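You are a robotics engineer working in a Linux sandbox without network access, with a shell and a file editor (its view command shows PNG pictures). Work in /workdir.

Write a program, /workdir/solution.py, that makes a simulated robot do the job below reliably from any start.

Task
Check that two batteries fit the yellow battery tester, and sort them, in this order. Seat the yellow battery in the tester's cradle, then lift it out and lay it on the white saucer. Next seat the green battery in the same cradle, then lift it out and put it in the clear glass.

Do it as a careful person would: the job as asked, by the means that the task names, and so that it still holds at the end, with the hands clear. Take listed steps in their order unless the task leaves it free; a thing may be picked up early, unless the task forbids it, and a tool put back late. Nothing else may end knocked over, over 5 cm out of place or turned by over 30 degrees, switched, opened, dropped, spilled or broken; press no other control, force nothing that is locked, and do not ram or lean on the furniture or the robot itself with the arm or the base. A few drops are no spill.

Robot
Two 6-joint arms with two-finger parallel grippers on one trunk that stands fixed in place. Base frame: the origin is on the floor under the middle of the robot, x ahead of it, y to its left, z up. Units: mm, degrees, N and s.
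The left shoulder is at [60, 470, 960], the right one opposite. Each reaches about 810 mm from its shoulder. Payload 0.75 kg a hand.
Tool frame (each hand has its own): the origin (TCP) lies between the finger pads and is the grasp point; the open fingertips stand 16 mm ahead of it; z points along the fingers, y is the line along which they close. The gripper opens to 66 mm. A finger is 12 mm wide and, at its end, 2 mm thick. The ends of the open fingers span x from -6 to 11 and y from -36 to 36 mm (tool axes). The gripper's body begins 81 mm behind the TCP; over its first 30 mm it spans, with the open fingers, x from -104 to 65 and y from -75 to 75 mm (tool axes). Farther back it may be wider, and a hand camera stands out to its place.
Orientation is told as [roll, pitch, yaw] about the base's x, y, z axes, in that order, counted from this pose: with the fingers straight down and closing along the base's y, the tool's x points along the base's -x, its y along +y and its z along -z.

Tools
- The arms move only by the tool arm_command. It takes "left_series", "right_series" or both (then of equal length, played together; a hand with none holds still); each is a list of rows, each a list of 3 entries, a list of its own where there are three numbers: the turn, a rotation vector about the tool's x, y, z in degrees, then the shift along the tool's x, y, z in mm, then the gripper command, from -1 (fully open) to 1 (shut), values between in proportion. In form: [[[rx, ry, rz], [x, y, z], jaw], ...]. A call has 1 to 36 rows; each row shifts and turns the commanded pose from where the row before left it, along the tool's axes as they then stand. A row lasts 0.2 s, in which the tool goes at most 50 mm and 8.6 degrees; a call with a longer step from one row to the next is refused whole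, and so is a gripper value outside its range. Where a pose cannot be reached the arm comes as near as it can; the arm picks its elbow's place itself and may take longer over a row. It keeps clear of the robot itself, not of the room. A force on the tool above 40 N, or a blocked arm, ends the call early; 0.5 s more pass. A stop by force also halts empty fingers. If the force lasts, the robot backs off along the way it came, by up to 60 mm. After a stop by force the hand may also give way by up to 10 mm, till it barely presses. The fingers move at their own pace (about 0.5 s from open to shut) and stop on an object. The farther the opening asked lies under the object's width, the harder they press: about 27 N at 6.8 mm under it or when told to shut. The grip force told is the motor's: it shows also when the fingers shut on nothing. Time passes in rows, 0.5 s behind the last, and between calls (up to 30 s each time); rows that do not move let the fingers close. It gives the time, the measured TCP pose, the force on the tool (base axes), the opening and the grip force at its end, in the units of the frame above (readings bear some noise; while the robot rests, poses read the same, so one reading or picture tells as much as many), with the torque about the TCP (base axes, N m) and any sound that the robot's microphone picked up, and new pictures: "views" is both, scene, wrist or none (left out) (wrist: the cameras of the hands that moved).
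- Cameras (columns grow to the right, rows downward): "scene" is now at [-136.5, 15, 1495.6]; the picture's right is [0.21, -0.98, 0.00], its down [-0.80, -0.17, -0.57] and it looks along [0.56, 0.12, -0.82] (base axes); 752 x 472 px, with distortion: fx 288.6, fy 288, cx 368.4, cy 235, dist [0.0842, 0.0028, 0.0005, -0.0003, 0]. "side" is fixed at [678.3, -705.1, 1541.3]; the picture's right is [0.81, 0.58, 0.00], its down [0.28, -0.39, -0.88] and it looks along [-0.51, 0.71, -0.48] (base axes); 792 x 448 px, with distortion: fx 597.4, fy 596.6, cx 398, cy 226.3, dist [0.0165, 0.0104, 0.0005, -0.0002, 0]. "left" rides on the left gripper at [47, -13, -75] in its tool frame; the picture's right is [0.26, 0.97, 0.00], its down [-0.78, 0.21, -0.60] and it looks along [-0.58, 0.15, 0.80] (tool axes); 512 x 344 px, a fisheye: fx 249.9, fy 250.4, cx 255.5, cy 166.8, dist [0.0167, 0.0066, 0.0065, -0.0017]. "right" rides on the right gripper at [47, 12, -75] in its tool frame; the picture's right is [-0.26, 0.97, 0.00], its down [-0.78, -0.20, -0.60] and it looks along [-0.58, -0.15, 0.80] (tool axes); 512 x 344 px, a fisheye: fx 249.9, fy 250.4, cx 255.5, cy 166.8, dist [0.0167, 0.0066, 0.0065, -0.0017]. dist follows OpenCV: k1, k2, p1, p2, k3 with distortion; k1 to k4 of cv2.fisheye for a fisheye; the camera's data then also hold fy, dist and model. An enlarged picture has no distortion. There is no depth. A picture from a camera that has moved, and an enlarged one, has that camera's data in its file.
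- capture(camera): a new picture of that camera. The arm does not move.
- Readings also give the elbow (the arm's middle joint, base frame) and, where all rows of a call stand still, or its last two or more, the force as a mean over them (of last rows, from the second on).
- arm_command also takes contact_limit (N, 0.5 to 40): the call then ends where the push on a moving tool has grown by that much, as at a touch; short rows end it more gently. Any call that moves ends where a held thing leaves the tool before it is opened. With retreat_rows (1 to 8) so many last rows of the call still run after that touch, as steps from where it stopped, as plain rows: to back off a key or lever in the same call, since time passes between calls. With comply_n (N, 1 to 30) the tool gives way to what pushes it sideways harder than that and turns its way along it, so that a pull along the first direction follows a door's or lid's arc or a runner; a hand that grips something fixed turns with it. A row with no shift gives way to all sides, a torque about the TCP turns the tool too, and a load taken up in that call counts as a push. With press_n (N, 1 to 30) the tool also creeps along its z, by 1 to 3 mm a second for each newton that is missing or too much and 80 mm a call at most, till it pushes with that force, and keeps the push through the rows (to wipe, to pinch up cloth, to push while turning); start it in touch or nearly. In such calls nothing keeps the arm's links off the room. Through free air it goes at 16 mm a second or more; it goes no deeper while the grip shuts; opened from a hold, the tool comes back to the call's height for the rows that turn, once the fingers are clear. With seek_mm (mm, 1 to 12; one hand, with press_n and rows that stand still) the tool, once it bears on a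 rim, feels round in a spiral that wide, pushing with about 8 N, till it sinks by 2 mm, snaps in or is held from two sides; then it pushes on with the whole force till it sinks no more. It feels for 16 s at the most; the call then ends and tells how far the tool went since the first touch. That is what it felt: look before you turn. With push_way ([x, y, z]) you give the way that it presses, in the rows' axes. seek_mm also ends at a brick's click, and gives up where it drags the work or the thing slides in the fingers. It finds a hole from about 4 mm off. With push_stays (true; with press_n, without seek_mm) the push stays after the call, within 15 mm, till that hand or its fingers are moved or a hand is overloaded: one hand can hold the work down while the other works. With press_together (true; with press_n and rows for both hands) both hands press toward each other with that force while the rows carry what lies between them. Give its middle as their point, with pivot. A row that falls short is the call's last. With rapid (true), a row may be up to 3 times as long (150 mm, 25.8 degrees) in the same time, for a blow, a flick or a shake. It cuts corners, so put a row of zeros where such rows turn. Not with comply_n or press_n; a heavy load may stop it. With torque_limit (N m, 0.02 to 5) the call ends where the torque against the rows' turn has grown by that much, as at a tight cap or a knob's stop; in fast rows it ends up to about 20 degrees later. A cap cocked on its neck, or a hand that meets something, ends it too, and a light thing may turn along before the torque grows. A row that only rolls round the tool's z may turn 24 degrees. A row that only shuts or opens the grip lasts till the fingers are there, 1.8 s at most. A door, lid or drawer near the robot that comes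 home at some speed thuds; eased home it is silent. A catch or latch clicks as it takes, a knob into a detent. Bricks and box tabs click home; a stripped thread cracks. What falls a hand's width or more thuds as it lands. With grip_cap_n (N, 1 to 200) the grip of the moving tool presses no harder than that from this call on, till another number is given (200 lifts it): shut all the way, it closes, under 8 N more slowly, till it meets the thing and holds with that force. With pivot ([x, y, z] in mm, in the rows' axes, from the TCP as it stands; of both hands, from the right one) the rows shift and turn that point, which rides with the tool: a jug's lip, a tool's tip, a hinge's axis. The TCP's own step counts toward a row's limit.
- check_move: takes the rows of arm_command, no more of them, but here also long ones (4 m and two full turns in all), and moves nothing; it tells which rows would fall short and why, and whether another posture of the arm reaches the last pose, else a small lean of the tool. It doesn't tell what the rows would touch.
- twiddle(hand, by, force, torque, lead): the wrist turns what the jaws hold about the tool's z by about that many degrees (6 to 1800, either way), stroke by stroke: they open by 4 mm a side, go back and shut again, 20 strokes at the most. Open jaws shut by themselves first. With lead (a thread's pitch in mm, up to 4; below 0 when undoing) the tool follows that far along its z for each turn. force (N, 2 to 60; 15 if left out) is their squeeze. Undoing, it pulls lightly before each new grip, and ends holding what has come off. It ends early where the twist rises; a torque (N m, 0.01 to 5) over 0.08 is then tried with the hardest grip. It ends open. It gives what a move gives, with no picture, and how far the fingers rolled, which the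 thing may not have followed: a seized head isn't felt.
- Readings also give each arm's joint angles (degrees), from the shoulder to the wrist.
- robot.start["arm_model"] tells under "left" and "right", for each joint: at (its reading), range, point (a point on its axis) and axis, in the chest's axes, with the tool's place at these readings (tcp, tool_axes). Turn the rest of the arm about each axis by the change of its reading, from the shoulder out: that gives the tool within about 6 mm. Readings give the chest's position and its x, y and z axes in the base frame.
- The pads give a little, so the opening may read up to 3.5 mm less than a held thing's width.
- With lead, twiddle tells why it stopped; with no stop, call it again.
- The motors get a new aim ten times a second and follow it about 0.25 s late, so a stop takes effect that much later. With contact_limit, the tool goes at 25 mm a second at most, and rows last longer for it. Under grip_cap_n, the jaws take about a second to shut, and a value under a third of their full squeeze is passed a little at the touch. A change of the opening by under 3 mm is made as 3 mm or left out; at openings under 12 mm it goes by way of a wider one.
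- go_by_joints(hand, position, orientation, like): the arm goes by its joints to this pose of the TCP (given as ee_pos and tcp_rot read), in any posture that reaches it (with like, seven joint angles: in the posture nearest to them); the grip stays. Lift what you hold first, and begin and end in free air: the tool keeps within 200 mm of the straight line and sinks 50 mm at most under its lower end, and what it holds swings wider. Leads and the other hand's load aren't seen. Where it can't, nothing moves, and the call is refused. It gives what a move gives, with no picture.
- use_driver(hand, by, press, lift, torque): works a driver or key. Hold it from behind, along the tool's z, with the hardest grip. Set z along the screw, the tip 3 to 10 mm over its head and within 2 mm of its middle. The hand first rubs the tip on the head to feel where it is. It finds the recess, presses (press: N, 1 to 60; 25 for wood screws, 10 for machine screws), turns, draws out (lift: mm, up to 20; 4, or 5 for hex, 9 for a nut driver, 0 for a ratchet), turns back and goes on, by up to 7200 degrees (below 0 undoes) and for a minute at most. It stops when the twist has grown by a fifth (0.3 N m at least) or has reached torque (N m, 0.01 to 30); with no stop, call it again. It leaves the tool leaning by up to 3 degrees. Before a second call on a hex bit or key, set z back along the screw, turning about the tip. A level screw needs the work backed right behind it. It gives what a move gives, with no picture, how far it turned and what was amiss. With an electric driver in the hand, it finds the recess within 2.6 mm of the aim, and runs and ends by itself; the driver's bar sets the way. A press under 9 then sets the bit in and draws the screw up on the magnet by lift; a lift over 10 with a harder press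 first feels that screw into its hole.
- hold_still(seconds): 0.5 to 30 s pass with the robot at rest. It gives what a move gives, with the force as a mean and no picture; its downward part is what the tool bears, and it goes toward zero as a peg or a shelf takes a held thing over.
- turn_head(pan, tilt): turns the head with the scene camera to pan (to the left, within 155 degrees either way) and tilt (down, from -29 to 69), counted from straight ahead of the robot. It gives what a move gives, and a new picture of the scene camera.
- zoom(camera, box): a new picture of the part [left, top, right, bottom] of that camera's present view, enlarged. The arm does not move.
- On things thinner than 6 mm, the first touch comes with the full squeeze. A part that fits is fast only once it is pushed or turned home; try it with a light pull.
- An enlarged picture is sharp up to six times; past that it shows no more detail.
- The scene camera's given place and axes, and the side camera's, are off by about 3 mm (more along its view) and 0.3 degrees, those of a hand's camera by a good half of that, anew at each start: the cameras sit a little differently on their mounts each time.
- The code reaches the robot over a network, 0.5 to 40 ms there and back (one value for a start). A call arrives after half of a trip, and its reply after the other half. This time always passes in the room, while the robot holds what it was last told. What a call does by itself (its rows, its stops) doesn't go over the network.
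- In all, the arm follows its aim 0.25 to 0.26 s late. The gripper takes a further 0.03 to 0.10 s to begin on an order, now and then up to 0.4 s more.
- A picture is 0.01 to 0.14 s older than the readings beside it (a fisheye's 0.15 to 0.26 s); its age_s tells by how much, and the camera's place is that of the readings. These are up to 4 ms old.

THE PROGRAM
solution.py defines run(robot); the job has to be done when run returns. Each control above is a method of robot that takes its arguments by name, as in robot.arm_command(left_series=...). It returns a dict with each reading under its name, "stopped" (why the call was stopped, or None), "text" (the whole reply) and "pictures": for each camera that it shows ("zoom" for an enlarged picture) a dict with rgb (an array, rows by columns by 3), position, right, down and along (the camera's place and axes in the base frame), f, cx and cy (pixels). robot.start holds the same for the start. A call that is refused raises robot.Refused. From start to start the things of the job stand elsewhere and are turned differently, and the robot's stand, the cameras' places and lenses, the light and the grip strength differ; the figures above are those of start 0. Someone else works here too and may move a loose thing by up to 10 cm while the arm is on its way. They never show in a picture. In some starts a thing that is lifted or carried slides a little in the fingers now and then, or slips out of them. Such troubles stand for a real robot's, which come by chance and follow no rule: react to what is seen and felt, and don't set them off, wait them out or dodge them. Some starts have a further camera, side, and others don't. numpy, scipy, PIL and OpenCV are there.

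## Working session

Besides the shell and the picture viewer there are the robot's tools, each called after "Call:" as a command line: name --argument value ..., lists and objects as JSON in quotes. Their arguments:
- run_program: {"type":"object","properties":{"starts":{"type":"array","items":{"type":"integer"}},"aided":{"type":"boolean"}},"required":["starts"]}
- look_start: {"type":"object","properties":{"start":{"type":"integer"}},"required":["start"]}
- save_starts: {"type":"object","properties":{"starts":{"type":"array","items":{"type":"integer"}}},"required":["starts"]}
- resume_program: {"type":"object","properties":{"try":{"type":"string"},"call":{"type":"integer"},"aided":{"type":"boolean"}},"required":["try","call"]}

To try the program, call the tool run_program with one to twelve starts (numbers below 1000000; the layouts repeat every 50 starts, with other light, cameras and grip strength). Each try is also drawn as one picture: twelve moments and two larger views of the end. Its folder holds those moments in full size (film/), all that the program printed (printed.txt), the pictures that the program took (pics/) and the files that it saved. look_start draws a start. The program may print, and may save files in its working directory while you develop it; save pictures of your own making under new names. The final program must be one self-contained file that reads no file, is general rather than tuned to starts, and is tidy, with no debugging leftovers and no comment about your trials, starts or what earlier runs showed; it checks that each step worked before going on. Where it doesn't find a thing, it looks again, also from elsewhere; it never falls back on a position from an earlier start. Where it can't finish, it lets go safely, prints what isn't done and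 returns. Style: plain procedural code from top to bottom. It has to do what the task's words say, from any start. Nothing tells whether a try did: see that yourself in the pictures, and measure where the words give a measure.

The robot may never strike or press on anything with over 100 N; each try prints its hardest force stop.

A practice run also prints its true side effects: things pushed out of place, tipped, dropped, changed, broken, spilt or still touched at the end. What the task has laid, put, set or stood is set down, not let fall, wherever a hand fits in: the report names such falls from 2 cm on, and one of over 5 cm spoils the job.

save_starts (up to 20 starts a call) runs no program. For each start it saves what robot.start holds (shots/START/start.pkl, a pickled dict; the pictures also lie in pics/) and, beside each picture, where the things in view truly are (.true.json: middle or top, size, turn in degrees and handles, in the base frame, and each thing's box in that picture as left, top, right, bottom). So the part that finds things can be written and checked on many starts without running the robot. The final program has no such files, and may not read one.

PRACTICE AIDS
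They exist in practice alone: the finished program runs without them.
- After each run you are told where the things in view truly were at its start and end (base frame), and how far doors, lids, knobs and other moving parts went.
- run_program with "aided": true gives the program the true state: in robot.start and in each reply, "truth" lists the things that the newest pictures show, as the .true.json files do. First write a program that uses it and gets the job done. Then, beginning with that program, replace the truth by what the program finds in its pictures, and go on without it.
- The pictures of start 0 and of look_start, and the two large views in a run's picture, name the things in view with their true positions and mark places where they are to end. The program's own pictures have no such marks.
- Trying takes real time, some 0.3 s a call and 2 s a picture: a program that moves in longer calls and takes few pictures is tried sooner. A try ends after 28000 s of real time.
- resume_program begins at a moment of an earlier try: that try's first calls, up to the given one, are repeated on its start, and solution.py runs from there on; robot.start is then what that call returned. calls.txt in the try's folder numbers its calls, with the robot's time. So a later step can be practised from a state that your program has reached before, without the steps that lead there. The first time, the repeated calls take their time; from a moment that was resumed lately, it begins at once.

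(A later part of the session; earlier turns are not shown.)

```bash
cd /workdir && cat core.py | sed -n 421,800p
```

```text
    mask = np.zeros(picture["rgb"].shape[:2], np.uint8)
    for solid in solids:
        if solid[:, 2].min() > 1:
            cv2.fillConvexPoly(mask, cv2.convexHull(np.round(pixels(picture, solid)).astype(np.int32)), 1)
    return cv2.dilate(mask, np.ones((5, 5))) > 0


def hidden_pixels(world, picture, camera, name):
    """Where the arms or a held battery cover the thing."""
    solids = []
    for hand, arm in world.arms.items():
        parts = finger_solids(arm.gap) if name != "fingers" else []
        parts += [apply(world.frames[held], battery_points()) for held in world.holder
                  if world.holder[held] == hand and held != name]
        if camera == "scene":
            parts += [box_corners(*box) for box in HAND_BODY]
            joints = apply(arm.chest, chain(arm.model, arm.joints + arm.errors)[1][1:])
            cubes = [box_corners(joint - LINK_RADIUS, joint + LINK_RADIUS) for joint in joints]
            solids += [np.vstack(link) for link in zip(cubes, cubes[1:])]
        if camera in ("scene", hand):
            solids += [apply(tool_pose(world, hand), part) for part in parts]
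    room = view_of(world, camera, "room")
    return silhouette(picture, [apply(room, solid) for solid in solids])


def tester_change(world, picture, scale):
    """How much each pixel of a head camera's picture differs from the bare tester; below 0 where it is only shaded."""
    bare, bare_view = world.bare_tester
    view = view_of(world, "scene", "tester")
    marks = np.float32([pixels(bare, apply(bare_view, TESTER_BODY[4:])), pixels(picture, apply(view, TESTER_BODY[4:]))])
    now = log_colours(picture["rgb"])
    then = cv2.warpPerspective(log_colours(bare["rgb"]), cv2.getPerspectiveTransform(*marks), now.shape[1::-1])
    yellow = likeness(picture["rgb"], "tester", scale)
    top = silhouette(picture, [apply(view, TESTER_BODY[4:])]) & (yellow > 0.8)
    if top.any():
        then += np.median((now - then)[top], axis=0)
    slack = np.ones((3, 3))
    red, _, blue = cv2.split(now - np.clip(now, cv2.erode(then, slack), cv2.dilate(then, slack)))
    change = np.clip(2 * red + 1.4 * np.maximum(abs(blue - red) - 0.15, 0), -1, 2)
    near = np.minimum(5 * cv2.GaussianBlur(np.maximum(change, 0), (0, 0), 6 * scale), 1)
    return np.minimum(change + near * (yellow - 1), 1)


def colour_of(world, picture, camera, name, scale):
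    """The likeness to the thing, unknown where it is hidden or cannot be told from the tester."""
    colour = likeness(picture["rgb"], name, scale)
    if name == "yellow battery":
        body = silhouette(picture, [apply(view_of(world, camera, "tester"), TESTER_BODY)])
        comparable = camera == "scene" and (camera, "tester") in world.just_seen
        colour[body] = tester_change(world, picture, scale)[body] if comparable else np.nan
    colour[hidden_pixels(world, picture, camera, name)] = np.nan
    return colour


def measure(world, picture, camera, name):
    """Correct the estimate by the thing's outline in this picture; False if the thing is not where it is expected."""
    expected = view_of(world, camera, name)
    if unit(expected[:3, 3])[2] < 0.35:
        return False
    size = len(world.covariance)
    slopes = np.zeros((6, size))
    for state in {camera, camera + " camera", name} & set(STATES):
        for index in range(size)[slot(state)]:
            slopes[:, index] = 100 * twist(inv(expected) @ view_of(world, camera, name, 0.01 * np.eye(size)[index]))
    eye = inv(expected)[:3, 3]
    depth_doubt, turn_doubt = {"tester": (0.003, 0.25), "fingers": (0.002, 0.2)}.get(name, (0.008, 0.8))
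    spread = slopes @ world.covariance @ slopes.T + np.diag([0.25 ** 2] * 3 + [turn_doubt ** 2] * 3)
    spread[:3, :3] += np.outer(eye, eye) * depth_doubt ** 2
    gap = world.arms[camera].gap if camera in HANDS else 0
    colour = colour_of(world, picture, camera, name, drawn_outline(picture, expected, name, gap)[3])
    change, left_over, share = fit_outline(picture, colour, expected, spread, name, gap, 0.4 if camera in HANDS else 0.7)
    if share < 0.5 or change @ inv(spread) @ change > 40:
        return False
    gain = world.covariance @ slopes.T @ inv(spread)
    world.covariance -= gain @ (spread - left_over) @ gain.T
    correction = gain @ change
    for hand, arm in world.arms.items():
        arm.errors = arm.errors + correction[slot(hand)]
    for state in world.frames:
        world.frames[state] = frame_of(world, state, correction)
    world.just_seen.add((camera, name))
    return True


def enlarge(world, camera, points):
    """An enlarged picture of these points (given in the camera's frame), at most six times."""
    lens = world.lenses[camera]
    size = np.array(lens["rgb"].shape[1::-1])
    places = np.clip(pixels(lens, points), 0, size)
    half = np.clip(np.ptp(places, axis=0) / 2 + (20 if camera in HANDS else 4), size / 12, size / 2)
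    middle = np.clip((places.min(axis=0) + places.max(axis=0)) / 2, half, size - half)
    box = [int(round(edge)) for edge in (*(middle - half), *(middle + half))]
    return world.robot.zoom(camera=camera, box=box)["pictures"]["zoom"]


def look(world, camera, *names):
    """Measure these things in one picture; tells for each whether it was seen where it is expected."""
    gap = world.arms[camera].gap if camera in HANDS else 0
    views = [view_of(world, camera, name) for name in names]
    points = [apply(view, outline(name, inv(view)[:3, 3], gap)[0]) for name, view in zip(names, views)]
    picture = enlarge(world, camera, np.vstack(points))
    return [measure(world, picture, camera, name) for name in names]


# ---------------------------------------------------------------- finding things

def face_counter(world):
    way = np.r_[np.mean(ROBOT_AREA, axis=1), COUNTER] - world.lenses["scene"]["position"]
    pan, tilt = np.degrees([np.arctan2(way[1], way[0]), np.arctan2(-way[2], norm(way[:2]))])
    world.lenses["scene"] = world.robot.turn_head(pan=float(pan), tilt=float(tilt))["pictures"]["scene"]
    assume(world, "scene camera", np.eye(4), (3, 3, 6, 0.35, 0.35, 0.35))


def ground(world, places, parts=TESTER_PARTS):
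    """How high the counter, the saucer or the tester is at each place."""
    heights = np.full(len(places), COUNTER)
    if "saucer" in world.frames:
        radius = norm(places[:, :2] - world.frames["saucer"][:2, 3], axis=1)
        heights += np.interp(radius, SAUCER_RADII, SAUCER_HEIGHTS, right=0)
    if "tester" in world.frames:
        local = apply(inv(world.frames["tester"]), np.c_[places[:, :2], heights])
        for middle, half, *_ in parts:
            heights[np.all(abs(local - middle)[:, :2] < half[:2], axis=1)] = COUNTER + TESTER_HEIGHT + middle[2] + half[2]
    return heights


def likely_places(world, picture, camera, name):
    """The poses at which the picture looks most like the thing, best first."""
    foot, level, turns = {"tester": (TESTER_HEIGHT, TESTER_HEIGHT, range(0, 360, 5)), "glass": (0, GLASS_HEIGHT, [0]),
                          "saucer": (0, SAUCER_HEIGHTS[-1], [0])}.get(name, (BATTERY_RADIUS, BATTERY_RADIUS, range(0, 180, 10)))
    room = view_of(world, camera, "room")
    scale = 0.8 * picture["f"] / (inv(room)[2, 3] - COUNTER - level)
    colour = np.nan_to_num(colour_of(world, picture, camera, name, np.clip(scale, 0.5, 5)))
    x, y = apply(world.counter, np.dstack(np.meshgrid(*(range(*span) for span in world.area), 0))).T[:2]
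    relief = cv2.dilate(ground(world, np.c_[x.ravel(), y.ravel()], TESTER_PARTS[:1]).reshape(x.shape), np.ones((11, 11)))
    base = relief if name in BATTERIES else np.full(x.shape, COUNTER)
    plane = apply(room, np.c_[x.ravel(), y.ravel(), base.ravel() + level])
    from_above = sample(colour, pixels(picture, plane), 0).reshape(x.shape)
    scores = []
    for turn in turns:
        points, normals = (apply(pose(turn=(0, 0, turn)), part) for part in outline(name, np.array([1.0, 1, 2000])))
        radius = int(abs(points[:, :2]).max()) + 8
        kernel = np.zeros((2 * radius + 1, 2 * radius + 1), np.float32)
        for offset, weight in ((-1.8, 1), (2 if name == "tester" else 3, -1)):
            cells = np.round(points + offset * normals).astype(int) + radius
            np.add.at(kernel, (cells[:, 0], cells[:, 1]), weight / len(points))
        scores.append(cv2.filter2D(from_above, -1, kernel, borderType=cv2.BORDER_CONSTANT))
    best, best_turn = np.max(scores, axis=0), np.argmax(scores, axis=0)
    if name == "glass":
        best[relief > COUNTER] = 0
    if name in world.frames and name not in BATTERIES:
        best[np.hypot(x - world.frames[name][0, 3], y - world.frames[name][1, 3]) > 220] = 0
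    places = []
    while len(places) < 4 and best.max() > 0.2:
        cell = np.unravel_index(best.argmax(), best.shape)
        heading = heading_of(world.counter[:, 0]) + turns[best_turn[cell]]
        places.append(pose((x[cell], y[cell], base[cell] + foot), (0, 0, heading)))
        best[np.hypot(x - x[cell], y - y[cell]) < 12] = 0
    return places


def shift_doubt(name):
    return np.array([5, 5, 0, 0, 0, 0 if name in ("glass", "saucer") else 5])


def revisit(world, camera, name):
    """Whether the thing shows about where it was."""
    if name not in world.frames:
        return False
    if (camera, name) not in world.just_seen:
        doubt(world, name, shift_doubt(name))
        look(world, camera, name)
    return (camera, name) in world.just_seen


def search(world, camera, name):
    """Look for the thing on all of the counter that the camera sees; False if it does not show."""
    if camera == "scene":
        area = box_corners(*zip(*world.area, (COUNTER, COUNTER + GLASS_HEIGHT)))
        picture = enlarge(world, camera, apply(view_of(world, camera, "room") @ world.counter, area))
    else:
        picture = world.robot.capture(camera=camera)["pictures"][camera]
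    frames, covariance = dict(world.frames), world.covariance.copy()
    for place in likely_places(world, picture, camera, name):
        assume(world, name, place, shift_doubt(name) + (1, 1, 0.2, 0.05, 0.05, 0.01))
        if look(world, camera, name)[0]:
            return True
    world.frames, world.covariance = frames, covariance
    return False


def keep_track(world, *names):
    """Bring the places of these things up to date, as far as the head camera sees them now."""
    for name in names:
        if not revisit(world, "scene", name):
            search(world, "scene", name)


def go_to_lookout(world, hand, lookout):
    x, y, height, turn = lookout
    place = world.area[0][0] + x, np.mean(world.area[1]) + SIDES[hand] * y, COUNTER + height
    travel(world, hand, overlooking(world, hand, apply(world.counter, place), turn))


def shows(world, hand, name):
    """Whether the head's camera or the hand's sees the thing now, in its place or elsewhere."""
    if name in BATTERIES:
        keep_track(world, "tester")
    return any(way(world, camera, name) for way in (revisit, search) for camera in ("scene", hand))


def locate(world, hand, name):
    """Make sure where the thing is now; if it does not show, move the hand and look again."""
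    for lookout in LOOKOUTS:
        if shows(world, hand, name):
            return
        go_to_lookout(world, hand, lookout)
    if shows(world, hand, name):
        return
    stand_back(world, hand)
    if not shows(world, hand, name):
        raise LookupError(f"the {name} is not to be seen")


def insist(world, hand, name, seen):
    """End this attempt if the thing was not seen in its place, once it is found anew."""
    if not seen:
        locate(world, hand, name)
        raise RuntimeError(f"the {name} was not where it had been seen")


# ---------------------------------------------------------------- room for the hand

def distances(world, points, leave_out=()):
    """About how far each point is from the counter and the things on it."""
    nearest = points[:, 2] - COUNTER
    for name in set(THINGS) & set(world.frames) - set(world.holder) - set(leave_out):
        local = apply(inv(world.frames[name]), points)
        radius = norm(local[:, :2], axis=1)
        if name == "tester":
            apart = np.min([np.c_[abs(local - middle)[:, :2] - half[:2], local[:, 2] - middle[2] - half[2]].max(axis=1)
                            for middle, half, *_ in TESTER_PARTS], axis=0)
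        elif name == "saucer":
            apart = np.maximum(radius - SAUCER_RADII[-1], local[:, 2] - np.interp(radius, SAUCER_RADII, SAUCER_HEIGHTS))
        elif name == "glass":
            apart = np.maximum(radius - GLASS_RIM - GLASS_WALL, local[:, 2] - GLASS_HEIGHT)
        else:
            apart = np.maximum(abs(local[:, 0]) - BATTERY_HALF, norm(local[:, 1:], axis=1) - BATTERY_RADIUS)
        nearest = np.minimum(nearest, apart)
    return nearest


def overreach(world, points):
    """How far the points go beyond the working part of the counter, toward the wall."""
    return max(0, apply(inv(world.counter), points)[:, 0].max() - world.area[0][1] + 70)


def distance_from(world, hand, place):
    """How far the place is from that arm's shoulder, seen from above."""
    return norm((place - world.arms[hand].shoulder)[:2])


def awkwardness(world, hand, target, points, leave_out):
    """A cost for a pose: too little room, reaching far over the counter, a stretched arm, or mishaps in such a pose."""
    arm = world.arms[hand]
    reach = norm(stretch(arm, target))
    if reach > FULL_REACH - 8:
        return np.inf
    placed = apply(target, points)
    wanted = np.clip((FINGER[0][0] - points[:, 2]) / 4, 0, 20)
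    lack = max(0, (wanted - distances(world, placed, leave_out)).max())
    crowding = max(0, 130 - norm(placed[:, :2] - arm.shoulder[:2], axis=1).min())
    mishaps = sum(norm(twist(inv(earlier) @ target)) < 20 for earlier in arm.troublesome)
    return (2 * lack + 0.3 * lack ** 2 + crowding + 0.5 * overreach(world, placed) + 0.5 * max(0, reach - EASY_REACH)
            + 15 * max(0, mishaps - 1))


def choose(world, hand, options, gap, leave_out=()):
    """The tool pose of the cheapest of the options (cost, tool pose) that the arm can take."""
    arm, points = world.arms[hand], hand_points(gap)
    rated = sorted(((cost + awkwardness(world, hand, target, points, leave_out), target) for cost, target in options),
                   key=lambda option: option[0])
    best = np.inf, None
    for cost, target in rated:
        if cost >= best[0]:
            break
        joints = posture(arm, target)
        cost += 0.02 * abs(joints[5] - arm.joints[5])
        if abs(joints[5]) < 165 and 15 < joints[WRIST] < WRIST_LIMIT and abs(joints[3]) < 100 and cost < best[0]:
            best = cost, target
    if best[1] is None:
        raise RuntimeError("the place is out of reach")
    arm.chosen = [best[1]]
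    return best[1]


# ---------------------------------------------------------------- moving

def play(world, hand, aims, gap=None):
    """Send the motors through these joint aims and wait for the arm to rest."""
    arm = world.arms[hand]
    arm.asked_gap = arm.asked_gap if gap is None else gap
    jaw = float(np.clip(1 - arm.asked_gap / 33, -1, 1))
    steps = [arm.aim]
    for aim in aims:
        step = twist(inv(forward(arm, steps[-1])) @ forward(arm, aim))
        steps += list(np.linspace(steps[-1], aim, 2 + int(max(norm(step[:3]) / 40, norm(step[3:]) / 7.5)))[1:])
    steps += [steps[-1]] * 3
    world.just_seen.clear()
    for first in range(0, len(steps) - 1, 36):
        part = steps[first:first + 37]
        moves = [twist(inv(forward(arm, before)) @ forward(arm, after)) for before, after in zip(part, part[1:])]
        reply = world.robot.arm_command(**{hand + "_series": [[move[3:].tolist(), move[:3].tolist(), jaw] for move in moves]})
        joints = inverse(arm, read_pose(reply, hand), np.array(reply[hand + "_joint angles"])[JOINTS])
        doubt(world, hand, 0.025 * np.sqrt(abs(joints - arm.joints)))
        arm.aim, arm.joints, arm.gap = part[-1], joints, reply[hand + "_finger_gap"]
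        trouble = reply["stopped"] or ("out of reach" if "out of reach" in reply["text"] else None)
        if trouble:
            arm.aim = joints
        for name in [name for name in world.holder if world.holder[name] == hand and arm.gap < 7]:
            del world.holder[name], world.frames[name]
            world.dropped.add(name)
            trouble = f"the {name} slipped out of the fingers"
        if trouble:
            raise RuntimeError(trouble)


def follow(world, hand, path):
    """Move through these true joint angles, aiming each motor past them by the lag that its friction makes."""
    arm = world.arms[hand]
    reached, stroke, aims = arm.joints, np.zeros(6), []
    for joints in path:
        excess = (np.arange(6) == WRIST) * np.maximum(joints - arm.errors - WRIST_LIMIT, 0)
        if excess.any():
            joints = inverse(arm, forward(arm, joints), joints - excess, [WRIST])
        step = joints - arm.errors - reached
        step[(abs(step) < LEAST_STEP) & (step * stroke <= 0)] = 0
        stroke = np.where(stroke * step < 0, step, stroke + step)
        reached = reached + step
        aims.append(reached + arm.sag + np.sign(stroke) * FRICTION)
    play(world, hand, aims)
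    lag = arm.aim - arm.joints
    moved = np.sign(stroke) * (stroke + arm.joints - reached) > 0.1
    arm.sag = np.where(moved, lag - np.sign(stroke) * FRICTION, np.clip(arm.sag, lag - FRICTION, lag + FRICTION))


def miss_of(world, hand, target):
    return apply(target, GRIP_POINT) - apply(tool_pose(world, hand), GRIP_POINT)


def go_straight(world, hand, target, pace=5.0, stiff=True):
    """Go to a nearby pose in a straight line, by about so many millimetres a row.

    With a stiff elbow this is more exact, as the elbow moves in jerks.
    """
    arm, here = world.arms[hand], tool_pose(world, hand)
    way, path = twist(inv(here) @ target), [arm.joints + arm.errors]
    count = 1 + int(max(norm(way[:3]) / pace, norm(way[3:]) / 4))
    for share in np.arange(1, count + 1) / count:
        path.append(inverse(arm, here @ pose(share * way[:3], share * way[3:]), path[-1], [ELBOW] if stiff else []))
    follow(world, hand, path[1:])


def line_up(world, hand, target, tolerance):
    """Shift sideways until the fingertips are over their place in the target."""
    for _ in range(4):
        miss = miss_of(world, hand, target)
        if norm(miss[:2]) < tolerance:
            break
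        go_straight(world, hand, raised(target, -miss[2]), pace=2)


def lower(world, hand, target, tolerance, slack=4):
    """Come down gently on a pose from just above it, with a second push if the hand stays too high."""
    line_up(world, hand, target, tolerance)
    go_straight(world, hand, target, pace=2)
    if miss_of(world, hand, target)[2] < -slack:
        go_straight(world, hand, raised(target, 1), pace=2)
```

```bash
cd /workdir && cat core.py | sed -n 801,1260p
```

```text
def hovering(world, hand, target, height):
    """The pose from which the hand comes down so far to the target with a stiff elbow."""
    arm = world.arms[hand]
    return forward(arm, inverse(arm, raised(target, height), posture(arm, target), [ELBOW]))


def overlooking(world, hand, place, turn):
    """A pose with the fingers down at the place, or as near as the arm easily gets; the turn is mirrored on the right."""
    way = stretch(world.arms[hand], pose(place) @ FINGERS_DOWN)
    excess = max(0, norm(way[:2]) - np.sqrt(EASY_REACH ** 2 - way[2] ** 2))
    return pose(place - excess * unit(way * (1, 1, 0)), (0, 0, heading_of(way) + SIDES[hand] * turn)) @ FINGERS_DOWN


def rise(world, hand, height, stiff=True):
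    go_straight(world, hand, raised(tool_pose(world, hand), height), 6, stiff)


def crossing(arm, start, end, level, detour):
    """Joint angles from one pose to the other, with the fingertips no lower than the level and bowed out by the detour."""
    first, last = inverse(arm, start, arm.joints), posture(arm, end)
    count = 2 + int(max((norm(end[:3, 3] - start[:3, 3]) + norm(detour)) / 16, abs(last - first).max() / 5, 2))
    path = []
    for share in np.interp(np.arange(count + 3), (0, 2, count, count + 2), (0, 1, count - 1, count)) / count:
        joints = first + share * (last - first)
        between = forward(arm, joints)
        shift = detour * np.sin(np.pi * share) + (0, 0, max(0, level - apply(between, GRIP_POINT)[2]))
        path.append(inverse(arm, pose(shift) @ between, joints))
    return path


def travel(world, hand, target, up_first=False):
    """Go up, across and down to a pose in free air, no higher than need be; a battery is carried round the glass."""
    arm, here = world.arms[hand], tool_pose(world, hand)
    points = np.vstack([hand_points(arm.gap)] + [apply(world.frames[name], battery_points())
                                                 for name in world.holder if world.holder[name] == hand])
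    heights = [apply(end, GRIP_POINT)[2] for end in (here, target)]
    wanted = np.clip(min(distances(world, apply(end, points)).min() for end in (here, target)) - 5, 15, 22)
    ahead = (inv(world.counter) @ (here + target) / 2)[0, 3]
    detours = [0] + [detour for detour in (-30, 30, -60, 60) if world.holder and -125 < ahead + detour < 90]
    best = -np.inf, None, None
    for lift, detour in sorted(product(range(0, 161, 10), detours), key=lambda way: way[0] + 0.7 * abs(way[1])):
        level = (heights[1] if up_first else min(heights)) + lift
        ends = [raised(end, max(0, level - height)) for end, height in zip((here, target), heights)]
        path = crossing(arm, *ends, level, detour * world.counter[:3, 0])
        room = min(distances(world, apply(forward(arm, joints), points)).min() for joints in path)
        if room > best[0] + 1 or room >= wanted:
            best = room, ends[0], path
        if room >= wanted:
            break
    _, above, path = best
    if norm(miss_of(world, hand, above)) > 5:
        go_straight(world, hand, above, 14, stiff=False)
    follow(world, hand, path)
    if norm(miss_of(world, hand, target)) > 10:
        go_straight(world, hand, target, 12, stiff=False)


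def stand_back(world, hand):
    """Take the hand up and to its own side, clear of the things, the wall and the other hand."""
    arm = world.arms[hand]
    for swing in range(10, 71, 15):
        target = pose(arm.shoulder, (0, 0, -SIDES[hand] * swing)) @ pose((280, 0, 170)) @ FINGERS_DOWN
        if not overreach(world, apply(target, hand_points(arm.gap))):
            break
    if norm(miss_of(world, hand, target)) > 80:
        travel(world, hand, target)
    return True


# ---------------------------------------------------------------- taking a battery

def roll_cost(roll):
    return 1.2 * abs(roll) + 0.012 * roll ** 2


def grasp_options(battery, tip_drop, wanted_pitch):
    """Tool poses that hold the battery across its axis with the lowest fingertip so far under its middle, or scooping."""
    axis = battery[:3, 0]
    tips = np.vstack([solid[:4] for solid in finger_solids(2 * BATTERY_RADIUS, FINGER[:2])])
    leans = list(product(SLIGHT_ROLLS, (0, -3.5, 3.5), [tip_drop])) if tip_drop > 3 else [(0, 0, tip_drop)]
    leans += [(roll, 0, BATTERY_RADIUS - 0.5) for roll in WIDE_ROLLS]
    options = []
    for flip, pitch, (roll, aside, drop) in product((0, 180), range(-40, 41, 5), leans):
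        along = pose(turn=(0, 0, heading_of(axis) + flip))
        target = along @ pose(turn=(roll, 0, 0)) @ pose(turn=(0, pitch, 0)) @ FINGERS_DOWN
        # A leaning hand that is to lower the battery end first takes it near the other end.
        off_middle = np.sign(pitch) * 15 * np.sign(axis @ along[:3, 0]) if wanted_pitch else 0
        turned = apply(target, tips)
        lowest = np.r_[turned.mean(axis=0)[:2], turned[:, 2].min()]
        sideways = along[:3, 1] * (np.clip(drop * np.tan(np.radians(roll)), -3, 3) + aside)
        target[:3, 3] = battery[:3, 3] + off_middle * axis + sideways - (0, 0, drop) - lowest
        options.append((0.8 * abs(abs(pitch) - wanted_pitch) + roll_cost(roll) + 3 * abs(aside), target))
    return options


def in_cradle(world, name):
    """Whether both ends of the battery are between the cradle's rails and its end plates."""
    ends = apply(inv(world.frames["tester"]) @ world.frames[name], [(-BATTERY_HALF, 0, 0), (BATTERY_HALF, 0, 0)])
    return bool(np.all(abs(ends - (0, 0, BATTERY_RADIUS)) < (4.7, 29, 2.5)))


def slid(held, slide, swing):
    """The held battery's pose once it has slid along its axis and swung about the fingertips."""
    pinch = apply(inv(held), GRIP_POINT)[0]
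    return held @ pose((pinch, 0, 0), (0, swing, 0)) @ pose((slide - pinch, 0, 0))


def measure_held(world, hand, name):
    """See by its two ends how the battery sits in the fingers now; tells by how much it has moved."""
    held, mount = world.frames[name], view_of(world, hand, "fingers")
    picture = enlarge(world, hand, apply(mount @ held, 1.3 * battery_points()))
    colour = colour_of(world, picture, hand, name, 1)
    best = -np.inf
    for slide, swing in product(range(-14, 15), range(-39, 40, 3)):
        points, places, outward, scale = drawn_outline(picture, mount @ slid(held, slide, swing), name, 0)
        across = np.multiply.outer((0.6, 1.5, 3), scale * outward)
        contrast = sample(colour, places - across) - sample(colour, places + across)
        score = np.nansum(contrast[:, abs(points[:, 0]) > BATTERY_HALF - 1]) - 0.7 * abs(slide) - 0.4 * abs(swing)
        if score > best:
            best, world.frames[name] = score, slid(held, slide, swing)
    return abs(apply(world.frames[name] - held, battery_points())).max()


def pick(world, hand, name, wanted_pitch):
    arm = world.arms[hand]
    local = (inv(world.frames["tester"]) @ world.frames[name])[:3, 3]
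    on_tester = np.all((TESTER_BODY[0, :2] < local[:2]) & (local[:2] < TESTER_BODY[-1, :2]))
    seated = in_cradle(world, name)
    if seated:
        world.frames[name] = world.frames["tester"] @ pose((0, local[1], BATTERY_RADIUS), (0, 0, 90))
    guide, gap = "tester" if on_tester else name, CRADLE_GAP if seated else APPROACH_GAP
    under_tips = apply(world.frames[name], fill(box_corners((-7, -gap / 2 - 2, 0), (7, gap / 2 + 2, 0)), (5, 15, 1)))
    drops = world.frames[name][2, 3] - ground(world, under_tips)
    tip_drop = drops.min(where=drops > 1, initial=BATTERY_RADIUS) - (0.7 if on_tester else 2)
    target = choose(world, hand, grasp_options(world.frames[name], tip_drop, wanted_pitch), gap, [name])
    grasp = inv(world.frames[guide]) @ target
    scooping = abs(target[2, 1]) > np.sin(np.radians(max(SLIGHT_ROLLS) + 1))
    gap = APPROACH_GAP if scooping else gap
    if abs(arm.gap - gap) > 2:
        play(world, hand, [], gap)
    shift, turn = norm(twist(inv(tool_pose(world, hand)) @ hovering(world, hand, target, 30)).reshape(2, 3), axis=1)
    if not seated or shift > 12 or turn > 5:
        travel(world, hand, hovering(world, hand, target, 40))
    insist(world, hand, guide, look(world, hand, "fingers", guide)[1])
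    go_straight(world, hand, raised(world.frames[guide] @ grasp, 18 if scooping else 12))
    insist(world, hand, guide, look(world, hand, "fingers", guide)[1])
    if seated or scooping:
        line_up(world, hand, world.frames[guide] @ grasp, 0.9)
        go_straight(world, hand, raised(world.frames[guide] @ grasp, -3), pace=2.5)
    else:
        lower(world, hand, world.frames[guide] @ grasp, 1.5, slack=2.2)
    if scooping:
        play(world, hand, [arm.aim] * 3, LOOSE_GAP)
    play(world, hand, [arm.aim] * 2, 0)
    doubt(world, "tester", NUDGE)
    if not 9 < arm.gap < 17:
        raise RuntimeError(f"the fingers did not close on the {name}")
    held = inv(tool_pose(world, hand)) @ world.frames[name]
    axis = unit(held[:3, 0] * (1, 0, 1))
    held[:3, :3], held[1, 3] = np.c_[axis, (0, 1, 0), np.cross(axis, (0, 1, 0))], 0
    world.holder[name] = hand
    if seated:
        world.tested.add(name)
    assume(world, name, held, np.zeros(6))
    rise(world, hand, 30)


# ---------------------------------------------------------------- putting a battery down

def let_go(world, hand, name, gap):
    """Open the fingers a little, and expect the battery to lie level under them."""
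    lying = tool_pose(world, hand) @ world.frames[name]
    del world.holder[name]
    height = ground(world, lying[None, :3, 3], TESTER_PARTS[:1])[0] + BATTERY_RADIUS
    assume(world, name, pose((*lying[:2, 3], height), (0, 0, heading_of(lying[:, 0]))), (2, 2, 0.2, 0.01, 0.2, 5))
    play(world, hand, [world.arms[hand].aim] * 3, gap)


def cradle_pose(world, name, flip, roll, height, ahead=0):
    """The tool's pose that holds the battery along the cradle, its underside so high over the floor."""
    held = world.frames[name]
    upright = 0 if held[2, 2] < 0 else 180
    lying = pose((ahead, 0, BATTERY_RADIUS + height), (0, 0, flip)) @ pose(turn=(upright + roll, 0, 0))
    return world.frames["tester"] @ lying @ inv(held)


def seat(world, hand, name):
    arm = world.arms[hand]
    ways = list(product((90, -90), SLIGHT_ROLLS + WIDE_ROLLS))
    options = [(roll_cost(roll), cradle_pose(world, name, flip, roll, 3)) for flip, roll in ways]
    target = choose(world, hand, options, CRADLE_GAP)
    flip, roll = next(way for way, option in zip(ways, options) if option[1] is target)
    # Just short of the tester, the battery stands out against the counter.
    travel(world, hand, cradle_pose(world, name, flip, roll, 24, ahead=-46))
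    insist(world, hand, "tester", look(world, hand, "tester")[0])
    measure_held(world, hand, name)
    go_straight(world, hand, hovering(world, hand, cradle_pose(world, name, flip, roll, 4), 14), 7, stiff=False)
    insist(world, hand, "tester", look(world, hand, "tester")[0])
    tips = apply(inv(world.frames["tester"]) @ cradle_pose(world, name, flip, roll, 0), hand_points(RELEASE_GAP))
    target = cradle_pose(world, name, flip, roll, max(0.5, RAIL_HEIGHT + 1.8 - tips[:, 2].min()))
    lower(world, hand, target, 1.1)
    miss = miss_of(world, hand, target)
    if norm(miss[:2]) > 3.5 or miss[2] < -4:
        raise RuntimeError(f"the {name} did not go down into the cradle")
    let_go(world, hand, name, CRADLE_GAP)
    for _ in range(3):
        if arm.gap > CRADLE_GAP - 4:
            break
        # The fingertips are caught between the rails and would lift the tester.
        play(world, hand, [], 0)
        rise(world, hand, 3)
        play(world, hand, [arm.aim] * 3, CRADLE_GAP)
    rise(world, hand, 30)


def resting(world, name, target, level):
    """The target at the height where the held battery, or a fingertip, is just over the level."""
    points = np.vstack([apply(world.frames[name], battery_points()), *finger_solids(CRADLE_GAP, FINGER[:2])])
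    return raised(target, level + 2.5 - apply(target, points)[:, 2].min())


def laying_options(world, hand, name, place, spread):
    """Tool poses that lay the held battery on a level place, or up to the spread short of it."""
    held = world.frames[name]
    outward = unit((place - world.arms[hand].shoulder) * (1, 1, 0))
    options = []
    for heading, lean in product(range(0, 360, 10), range(0, 56, 5)):
        target = pose(turn=lean * np.cross(outward, (0, 0, 1))) @ pose(turn=(0, 0, heading)) @ FINGERS_DOWN
        target = resting(world, name, pose(place - (target @ held)[:3, 3]) @ target, place[2])
        drop = (target @ held)[2, 3] - place[2] - BATTERY_RADIUS
        options += [(2 * drop + 0.3 * lean + 0.02 * short ** 2, pose(-short * outward) @ target)
                    for short in {0, spread / 2, spread}]
    return options


def lay_on_saucer(world, hand, name):
    well = apply(world.frames["saucer"], (0, 0, SAUCER_HEIGHTS[0]))
    target = choose(world, hand, laying_options(world, hand, name, well, 22), RELEASE_GAP)
    placing = inv(world.frames["saucer"]) @ target
    travel(world, hand, hovering(world, hand, target, 35))
    insist(world, hand, "saucer", look(world, hand, "saucer")[0])
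    target = world.frames["saucer"] @ placing
    go_straight(world, hand, raised(target, 10))
    lower(world, hand, target, 5)
    let_go(world, hand, name, RELEASE_GAP + 2)
    rise(world, hand, 35)


def on_saucer(world, name):
    return name in world.frames and norm((world.frames[name] - world.frames["saucer"])[:2, 3]) < SAUCER_RADII[2]


def lay_aside(world, hand):
    """Lay a battery that is still held on a free part of the counter, if possible where both hands reach it."""
    for name in list(world.holder):
        places = apply(world.counter, list(product((-70, -105), range(-260, 121, 20), [COUNTER])))
        others = [world.frames[other][:3, 3] for other in THINGS if other in world.frames and other != name]
        place = max(places, key=lambda place: min(130, norm(others - place, axis=1).min())
                    - 0.4 * max(550, *(distance_from(world, side, place) for side in HANDS)))
        target = choose(world, hand, laying_options(world, hand, name, place, 0), RELEASE_GAP)
        travel(world, hand, hovering(world, hand, target, 30))
        lower(world, hand, target, 5)
        let_go(world, hand, name, RELEASE_GAP + 2)
        rise(world, hand, 35)
    return True


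def glass_options(world, name):
    """Tool poses that hold the battery as low in the glass as the fingers go without touching it."""
    held = world.frames[name]
    battery = apply(held, battery_points())
    points = np.vstack([battery, hand_points(RELEASE_GAP)])
    inside = GLASS_RIM - GLASS_WALL / 2 - 2.5
    radii = (0, GLASS_FLOOR_RADIUS - 2.5, inside, inside + 1, inside + 16, inside + 30)
    floors = (GLASS_FLOOR + 1, GLASS_FLOOR + 1, GLASS_HEIGHT, GLASS_HEIGHT + 3, GLASS_HEIGHT + 10, 0)
    options = []
    for pitch in range(-50, 51, 5):
        trials = []
        for offset in range(-20, 21):
            target = pose(turn=(0, pitch, 0)) @ FINGERS_DOWN
            target[:3, 3] = (offset, 0, 0) - apply(target, GRIP_POINT)
            placed = apply(target, points)
            target = raised(target, (np.interp(norm(placed[:, :2], axis=1), radii, floors) - placed[:, 2]).max())
            heights = apply(target, battery)[:, 2]
            trials.append((heights.min() + heights.mean() - 2 * GLASS_FLOOR + 0.1 * abs(pitch), target))
        cost, target = min(trials, key=lambda trial: trial[0])
        options += [(cost, world.frames["glass"] @ pose(turn=(0, 0, heading)) @ target) for heading in range(0, 360, 15)]
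    return options


def put_in_glass(world, hand, name):
    measure_held(world, hand, name)
    target = choose(world, hand, glass_options(world, name), RELEASE_GAP, ["glass"])
    placing = inv(world.frames["glass"]) @ target
    depth = GLASS_HEIGHT - apply(placing @ world.frames[name], battery_points())[:, 2].min()
    travel(world, hand, raised(target, depth + 20), up_first=True)
    if measure_held(world, hand, name) > 4:
        raise RuntimeError(f"the {name} has slid in the fingers")
    for height in (depth + 4, 15, 0):
        insist(world, hand, "glass", look(world, hand, "glass")[0])
        line_up(world, hand, world.frames["glass"] @ placing, 1.2 + height / 30)
        go_straight(world, hand, raised(world.frames["glass"] @ placing, height), 4, stiff=not height)
    let_go(world, hand, name, RELEASE_GAP)
    del world.frames[name]
    rise(world, hand, 15)
    rise(world, hand, 55, stiff=False)


def in_glass(world, camera, name):
    """Whether the battery's colour shows just over the middle of the glass's floor."""
    grid = np.array([(x, y, GLASS_FLOOR + 9) for x, y in product(range(-18, 19), repeat=2) if np.hypot(x, y) <= 18])
    points = apply(view_of(world, camera, "glass"), grid)
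    picture = enlarge(world, camera, points)
    return np.sum(sample(colour_of(world, picture, camera, name, 1), pixels(picture, points)) > 0.4) > 70


# ---------------------------------------------------------------- the job

def survey(world, hand):
    """Find the tester, which tells how the counter runs; then take the hands out of the view and find the rest."""
    face_counter(world)
    if not any(search(world, camera, "tester") for camera in ("scene", *HANDS)):
        locate(world, hand, "tester")
    tester = world.frames["tester"]
    world.counter = pose((*tester[:2, 3], 0), (0, 0, (heading_of(tester[:, 0]) + 90) % 180 - 90))
    world.area = COUNTER_AREA
    for side in HANDS:
        stand_back(world, side)
    keep_track(world, "tester")
    view = view_of(world, "scene", "tester")
    world.bare_tester = enlarge(world, "scene", apply(view, TESTER_BODY)), view
    for name in THINGS[1:]:
        locate(world, hand, name)
    return True


def nearer_hand(world, *names):
    """The hand that has the shorter way to the farthest of these things."""
    return min(HANDS, key=lambda hand: max(distance_from(world, hand, world.frames[name][:3, 3]) for name in names))


def calibrate(world, hand):
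    """Learn the arm's errors by looking at the tester from two poses."""
    look(world, hand, "fingers")
    for turn, height in ((0, 150), (-55, 120)):
        travel(world, hand, overlooking(world, hand, apply(world.frames["tester"], (30, -20 * SIDES[hand], height)), turn))
        keep_track(world, "tester")
        insist(world, hand, "tester", look(world, hand, "fingers", "tester")[1])
    return True


def fetch(world, hand, name, place):
    """Take a battery that lies too far off for the other hand, and lay it on the saucer if it is due there."""
    if name not in world.holder:
        locate(world, hand, name)
        outward = unit((world.frames[name][:3, 3] - world.arms[hand].shoulder) * (1, 1, 0))
        travel(world, hand, overlooking(world, hand, world.frames[name][:3, 3] - 50 * outward + (0, 0, 70), 0))
        look(world, hand, "fingers", "saucer", name)
        pick(world, hand, name, 0)
    if name in world.tested and place == "saucer":
        lay_on_saucer(world, hand, name)
    return True


def sort_battery(world, hand, name, place):
    """Do the next thing that the battery needs; True once it has been seated and is seen in its place.

    A battery that has fallen on the saucer is taken up again and laid down.
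    """
    if name not in world.holder:
        tested = name in world.tested
        locate(world, hand, place if tested else "tester")
        if tested and place == "glass" and (in_glass(world, "scene", name) or in_glass(world, hand, name)):
            return True
        locate(world, hand, name)
        if tested and place == "saucer" and on_saucer(world, name) and name not in world.dropped:
            return True
        world.dropped.discard(name)
        keep_track(world, "glass")
        helper = nearer_hand(world, name)
        if helper != hand and distance_from(world, hand, world.frames[name][:3, 3]) > LEANING_REACH and not in_cradle(world, name):
            stand_back(world, hand)
            fetched = persist(world, fetch, helper, name, place)
            if not withdraw(world, helper) or not (fetched or on_saucer(world, name)):
                raise LookupError(f"the {name} is not to be reached")
            return False
        pick(world, hand, name, 35 if place == "glass" and (tested or in_cradle(world, name)) else 0)
    place = place if name in world.tested else "tester"
    keep_track(world, *dict.fromkeys((place, "glass")))
    {"tester": seat, "saucer": lay_on_saucer, "glass": put_in_glass}[place](world, hand, name)
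    return False


def recover(world, hand, mishaps):
    """Free the fingers of anything but a battery and take them up a little; after several mishaps, find all anew."""
    arm = world.arms[hand]
    arm.troublesome += arm.chosen
    doubt(world, hand, JOINT_DOUBT / 5)
    if not world.holder and arm.gap > arm.asked_gap + 3:
        play(world, hand, [], arm.gap + 6)
    room = distances(world, apply(tool_pose(world, hand), hand_points(arm.gap))).min()
    if room < 15:
        rise(world, hand, 25)
    if mishaps % 3 == 0:
        go_to_lookout(world, hand, LOOKOUTS[0])
        for name in THINGS:
            if name in world.frames and name not in world.holder:
                search(world, "scene", name)


def persist(world, step, hand, *details):
    """Repeat a step until it tells that it is done; False if it has to be given up."""
    mishaps = 0
    for _ in range(ATTEMPTS):
        try:
            if mishaps:
                recover(world, hand, mishaps)
            if step(world, hand, *details):
                return True
            mishaps = 0
        except (RuntimeError, ValueError, world.robot.Refused) as trouble:
            print(f"Trying again: {trouble}")
            mishaps += 1
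        except LookupError as trouble:
            print(f"Giving up: {trouble}")
            break
    return False


def withdraw(world, hand):
    """Empty the hand safely and take it out of the way."""
    persist(world, lay_aside, hand)
    return persist(world, stand_back, hand)


def run(robot):
    world, hand = new_world(robot), "left"
    to_do = list(zip(BATTERIES, ("saucer", "glass")))
    first = to_do[0]
    if persist(world, survey, hand):
        hand = nearer_hand(world, "tester", "glass")
        if persist(world, calibrate, hand):
            while to_do and persist(world, sort_battery, hand, *to_do[0]):
                to_do.pop(0)
    if not to_do and not persist(world, sort_battery, hand, *first):
        to_do = [first]
    withdraw(world, hand)
    for name, place in to_do:
        if name not in world.tested:
            print(f"Not done: seating the {name} in the tester.")
        print(f"Not done: taking the {name} to the {place}.")
    if not to_do:
        print("Done: both batteries fit the tester; the yellow one is on the saucer and the green one in the glass.")
```

```bash
cd /workdir && cat dev.py; cat plan.py; cat lg.py; cat ed.py; ls runs/024_start39 runs/024_start39/pics; grep -v '^    J' runs/024_start39/log.txt | head -40
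```

```text
# ---- dev harness
import pickle, copy, traceback
np.set_printoptions(precision=1, suppress=True, linewidth=200)
_L=[]; _last={}
def _wrap(fn):
    f=globals()[fn]
    def g(world,*a,**k):
        print('>>',fn,[x for x in a if isinstance(x,(str,int,float))],'call',_last.get('n'))
        if fn=='let_go':
            b=tool_pose(world,a[0])@world.frames[a[1]]; print('   RELEASE mid',b[:3,3],'low %.1f'%apply(b,battery_points())[:,2].min(),'axis',np.round(b[:3,0]*100),'toolz',np.round(tool_pose(world,a[0])[:3,2]*100))
        return f(world,*a,**k)
    globals()[fn]=g
for _f in ('pick','seat','lay_on_saucer','put_in_glass','search','sort_battery','recover','stand_back','let_go','travel','fetch','lay_aside'): _wrap(_f)
_fit=fit_outline
def fit_outline(picture,colour,expected,spread,name,gap,ls):
    o=_fit(picture,colour,expected,spread,name,gap,ls); _last['fit']=(o,expected,spread,gap); return o
_measure=measure
def measure(world,picture,camera,name,*a,**k):
    snap=copy.deepcopy({k:v for k,v in vars(world).items() if k not in('robot','lenses','bare_tester')})
    ok=_measure(world,picture,camera,name,*a,**k); o,e,sp,gap=_last['fit']
    print(f'  M{len(_L)} {camera} {name} {"ok" if ok else "FAIL"} share {o[2]:.2f} chi {o[0]@inv(sp)@o[0]:.0f} d',o[0],'at',world.frames[name][:3,3] if name in world.frames else '', 'err',world.arms[camera].errors if camera in HANDS else '')
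    _L.append(dict(picture=picture,camera=camera,name=name,ok=ok,expected=e,spread=sp,gap=gap,view=e@pose(o[0][:3],o[0][3:]),world=dict(snap,bare_tester=world.bare_tester),lenses=dict(world.lenses)))
    return ok
_mh=measure_held
def measure_held(world,hand,name):
    o=_mh(world,hand,name); print('  held moved %.1f'%o,world.frames[name][:3,3],world.frames[name][:3,0]*100); return o
_gs=go_straight
def go_straight(world,hand,target,*a,**k):
    o=_gs(world,hand,target,*a,**k); print('  go',apply(target,GRIP_POINT),'miss',miss_of(world,hand,target),'tilt',twist(inv(target)@tool_pose(world,hand))[3:],'F %.0f'%norm(_last['r'][hand+'_wrist_force']),'c%d'%_last['n']); return o
_follow=follow
def follow(world,hand,path):
    a=world.arms[hand];b=a.joints.copy();_follow(world,hand,path)
    print('    J want',np.array2string(path[-1]-a.errors-b,precision=2),'off',np.array2string(a.joints-path[-1]+a.errors,precision=2),'lag',np.array2string(a.aim-a.joints,precision=2),'el %.0f'%a.joints[2],'gap',a.gap)
_play=play
def play(world,hand,aims,gap=None):
    _play(world,hand,aims,gap)
    if gap is not None: print('  gap',gap,'->',world.arms[hand].gap,'F',_last['r'][hand+'_finger_force'])
_choose=choose
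def choose(world,hand,*a,**k):
    o=_choose(world,hand,*a,**k); print('  choose',hand,np.round(o[:3,2]*100),posture(world.arms[hand],o),'reach %.0f'%norm(stretch(world.arms[hand],o))); return o
class _R:
    def __init__(s,r): s._r=r; s.start=r.start; s.Refused=r.Refused; _last['n']=0
    def __getattr__(s,n):
        def f(**k):
            r=getattr(s._r,n)(**k); _last['n']+=1
            if n=='arm_command':
                _last['r']=r
                x=[l for l in r['text'].split('\n') if not l.startswith(('left_','right_','left joints','right joints','clock','chest','head','stops so far'))]
                if x or r['stopped']: print('  !! call',_last['n'],r['clock'],r['stopped'],[q for q in x if q!=r['stopped']],*[r[list(k)[0][:-6]+q] for q in ('ee_pos','finger_gap','wrist_force')])
            return r
        return f
_run=run
def run(robot):
    import io,contextlib
    buf=io.StringIO()
    try:
        with contextlib.redirect_stdout(buf):
            try: _run(_R(robot))
            except Exception: print(traceback.format_exc())
    finally:
        pickle.dump(_L,open('log.pkl','wb')); open('log.txt','w').write(buf.getvalue())
        print('\n'.join(l[:160] if l[:4]!='Done' else 'Done' for l in buf.getvalue().split('\n') if not l.startswith((' ','>>')))[-600:])
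import pickle,sys,time
from core import *
import core
np.set_printoptions(precision=1,suppress=True,linewidth=200)
def world_for(T,S,G,Y,B):
    s=pickle.load(open('shots/39/start.pkl','rb'))
    w=new_world(SimpleNamespace(start=s))
    w.frames['tester']=pose((T[0],T[1],898),(0,0,T[2])); w.counter=pose((T[0],T[1],0),(0,0,T[2])); w.area=COUNTER_AREA
    w.frames['saucer']=pose((*S,880)); w.frames['glass']=pose((*G,880))
    for n,b in zip(BATTERIES,(Y,B)): w.frames[n]=pose((b[0],b[1],886.9),(0,0,b[2]))
    return w
def show(t,w,h,o,lift=0):
    a=w.arms[h]; print('  %-8s z'%t,o[:3,2]*100,'roll %.0f'%np.degrees(np.arcsin(o[2,1])),'J',posture(a,o),'reach %.0f'%norm(stretch(a,o)),'%.0f'%norm(stretch(a,raised(o,lift)))); a.joints=posture(a,o)
def plan(w,h):
    for n in BATTERIES:
        t=time.time()
        o=choose(w,h,grasp_options(w.frames[n],4.9,0),27,[n]); show('pick',w,h,o,40)
        w.frames[n]=inv(o)@w.frames[n]; w.holder[n]=h
        held=w.frames[n]; axis=unit(held[:3,0]*(1,0,1)); held[:3,:3],held[1,3]=np.c_[axis,(0,1,0),np.cross(axis,(0,1,0))],0
        ways=list(product((90,-90),SLIGHT_ROLLS+WIDE_ROLLS))
        o=choose(w,h,[(roll_cost(r),cradle_pose(w,n,f,r,3)) for f,r in ways],23); show('seat',w,h,o,20)
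        del w.holder[n]; w.frames[n]=w.frames['tester']@pose((0,0,6.9),(0,0,90))
        o=choose(w,h,grasp_options(w.frames[n],2,35*(n[0]=='g')),23,[n]); show('repick',w,h,o,40)
        w.frames[n]=inv(o)@w.frames[n]; w.holder[n]=h
        held=w.frames[n]; axis=unit(held[:3,0]*(1,0,1)); held[:3,:3],held[1,3]=np.c_[axis,(0,1,0),np.cross(axis,(0,1,0))],0
        if n[0]=='y':
            o=choose(w,h,laying_options(w,h,n,apply(w.frames['saucer'],(0,0,5)),22),18.5); show('saucer',w,h,o,35)
        else:
            o=choose(w,h,glass_options(w,n) if glass_options.__code__.co_argcount==2 else glass_options(w,h,n),18.5,['glass']); P=apply(o@held,battery_points())[:,2]
            show('glass',w,h,o,972-P.min()+20); print('   held',held[:3,3],axis*100,'low %.0f mid %.0f'%(P.min()-892,P.mean()-892))
        w.frames[n]=o@held; del w.holder[n]; print('   t %.1f'%(time.time()-t))
if __name__=='__main__':
    for d in (0,90):
        plan(world_for((567,69,-45),(461,-141),(658,140),(370,-39,21+d),(657,260,41+d)),'left')
import pickle,time,sys,functools
from core import *
import core
np.set_printoptions(precision=2,suppress=True,linewidth=200)
@functools.lru_cache(2)
def LL(run): return pickle.load(open(run+'/log.pkl','rb'))
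def W(run,i):
    import copy
    e=LL(run)[i]
    w=SimpleNamespace(**copy.deepcopy({'just_seen':set(),**e['world']})); w.lenses=e['lenses']; w.robot=None
    return w,e
class Ed:
    def __init__(s,f): s.f=f; s.s=open(f).read()
    def sub(s,a,b,new):
        i=s.s.index(a); j=s.s.index(b,i) if b else len(s.s)
        s.s=s.s[:i]+new+s.s[j:]
    def rep(s,a,b):
        assert a in s.s,a
        s.s=s.s.replace(a,b)
    def save(s): open(s.f,'w').write(s.s)
runs/024_start39:
calls.txt
film
film.png
log.pkl
log.txt
pics
printed.txt
solution.py

runs/024_start39/pics:
000_left.json
000_left.png
000_right.json
000_right.png
000_scene.json
000_scene.png
000_side.json
000_side.png
001_scene.json
001_scene.png
002_zoom.json
002_zoom.png
003_left.json
003_left.png
004_right.json
004_right.png
005_zoom.json
005_zoom.png
006_left.json
006_left.png
010_zoom.json
010_zoom.png
011_left.json
011_left.png
014_scene.json
014_scene.png
015_zoom.json
015_zoom.png
016_left.json
016_left.png
017_right.json
017_right.png
018_zoom.json
018_zoom.png
019_left.json
019_left.png
022_zoom.json
022_zoom.png
023_left.json
023_left.png
026_zoom.json
026_zoom.png
027_left.json
027_left.png
031_zoom.json
031_zoom.png
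032_left.json
032_left.png
035_zoom.json
035_zoom.png
036_left.json
036_left.png
039_zoom.json
039_zoom.png
040_left.json
040_left.png
>> search ['scene', 'tester'] call 1
>> search ['left', 'tester'] call 2
>> search ['right', 'tester'] call 3
>> search ['scene', 'tester'] call 4
>> search ['left', 'tester'] call 5
>> travel ['left'] call 6
>> search ['scene', 'tester'] call 7
>> search ['left', 'tester'] call 8
>> travel ['left'] call 9
  !! call 10 20.7 stopped in row 10 (left hand): the force on the tool passed its limit at 40 N (the readings are from after the stop) (hand on the other arm); the commanded pose is now the measured one [] [279.7, 46.2, 1043.6] 66.0 [4.5, -7.1, 4.4]
Trying again: stopped in row 10 (left hand): the force on the tool passed its limit at 40 N (the readings are from after the stop) (hand on the other arm); the commanded pose is now the measured one
>> recover ['left', 1] call 10
>> search ['scene', 'tester'] call 11
>> search ['left', 'tester'] call 12
>> search ['right', 'tester'] call 13
>> search ['scene', 'tester'] call 14
>> search ['left', 'tester'] call 15
>> travel ['left'] call 16
>> search ['scene', 'tester'] call 17
>> search ['left', 'tester'] call 18
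>> travel ['left'] call 19
>> search ['scene', 'tester'] call 20
>> search ['left', 'tester'] call 21
>> travel ['left'] call 22
>> search ['scene', 'tester'] call 23
>> search ['left', 'tester'] call 24
>> travel ['left'] call 25
>> search ['scene', 'tester'] call 26
>> search ['left', 'tester'] call 27
>> stand_back ['left'] call 28
>> travel ['left'] call 28
>> search ['scene', 'tester'] call 29
>> search ['left', 'tester'] call 30
Giving up: the tester is not to be seen
>> lay_aside ['left'] call 31
>> stand_back ['left'] call 31
Not done: seating the yellow battery in the tester.
Not done: taking the yellow battery to the saucer.
Not done: seating the green battery in the tester.
Not done: taking the green battery to the glass.
```

View /workdir/runs/024_start39/pics/002_zoom.png

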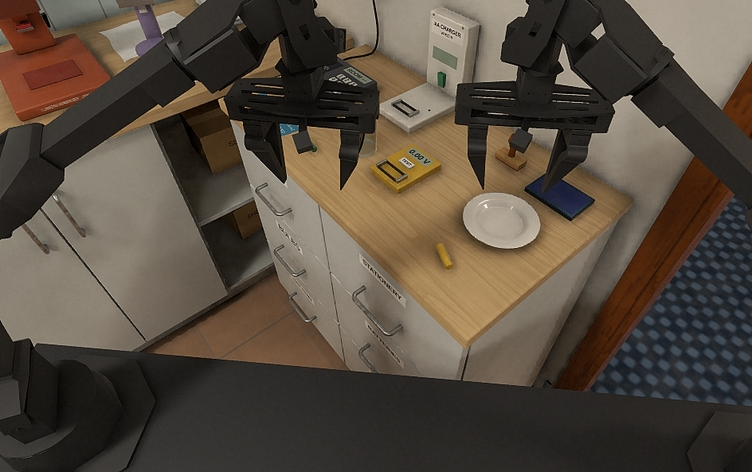

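```bash
cd /workdir && cat runs/024_start39/pics/002_zoom.json; ls shots | tr '\n' ' '; ls runs | tr '\n' ' '; cat runs/024_start39/pics/001_scene.json
```

```text
{"position": [-126.8, 7.3, 1507.6], "right": [0.0911, -0.9958, 0.0], "down": [-0.7162, -0.0655, -0.6948], "along": [0.6919, 0.0633, -0.7192], "f": 454.5, "cx": 391.1, "cy": 212.0, "age_s": 0.025}0 1 10 11 12 13 14 15 16 17 18 19 2 20 21 22 23 24 25 26 27 28 29 3 30 31 32 33 34 35 36 37 39 4 43 5 6 7 8 9 003_start0 004_start0 004_start1 004_start16 005_start3 006_start0 007_start0 008_start0 009_start0 009_start1 009_start2 009_start3 010_start0 011_start1 011_start10 011_start2 011_start3 011_start4 011_start5 011_start6 011_start7 011_start8 011_start9 012_start2 013_start3 013_start5 013_start7 013_start8 014_start1 014_start2 014_start4 014_start6 015_start21 015_start27 015_start33 015_start37 015_start7 015_start8 015_start9 016_start1020 016_start111 016_start1122 016_start1230 016_start212 016_start313 016_start414 016_start515 016_start616 016_start717 016_start818 016_start919 017_start1122 017_start1300 017_start1403 017_start1505 017_start1610 017_start1723 017_start1824 017_start1925 017_start2026 017_start2128 017_start2229 017_start313 018_start1505 018_start1610 018_start2331 018_start2432 019_start2534 019_start2635 019_start2736 019_start2837 020_start3027 020_start3121 020_start3233 020_start3316 020_start3404 020_start3509 020_start3631 020_start3737 020_start3814 020_start3918 020_start4023 020_start4134 021_start38 021_start39 021_start40 021_start41 021_start42 021_start43 021_start44 021_start45 021_start46 021_start47 021_start48 021_start49 022_start39 024_start139 024_start39 024_start89 {"position": [-126.8, 7.3, 1507.6], "right": [0.0911, -0.9958, 0.0], "down": [-0.7162, -0.0655, -0.6948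], "along": [0.692, 0.0633, -0.7192], "f": 285.2, "cx": 368.4, "cy": 235.0, "fy": 284.6, "dist": [0.0842, 0.0028, 0.0005, -0.0003, 0], "model": "radial", "age_s": 0.048}
```

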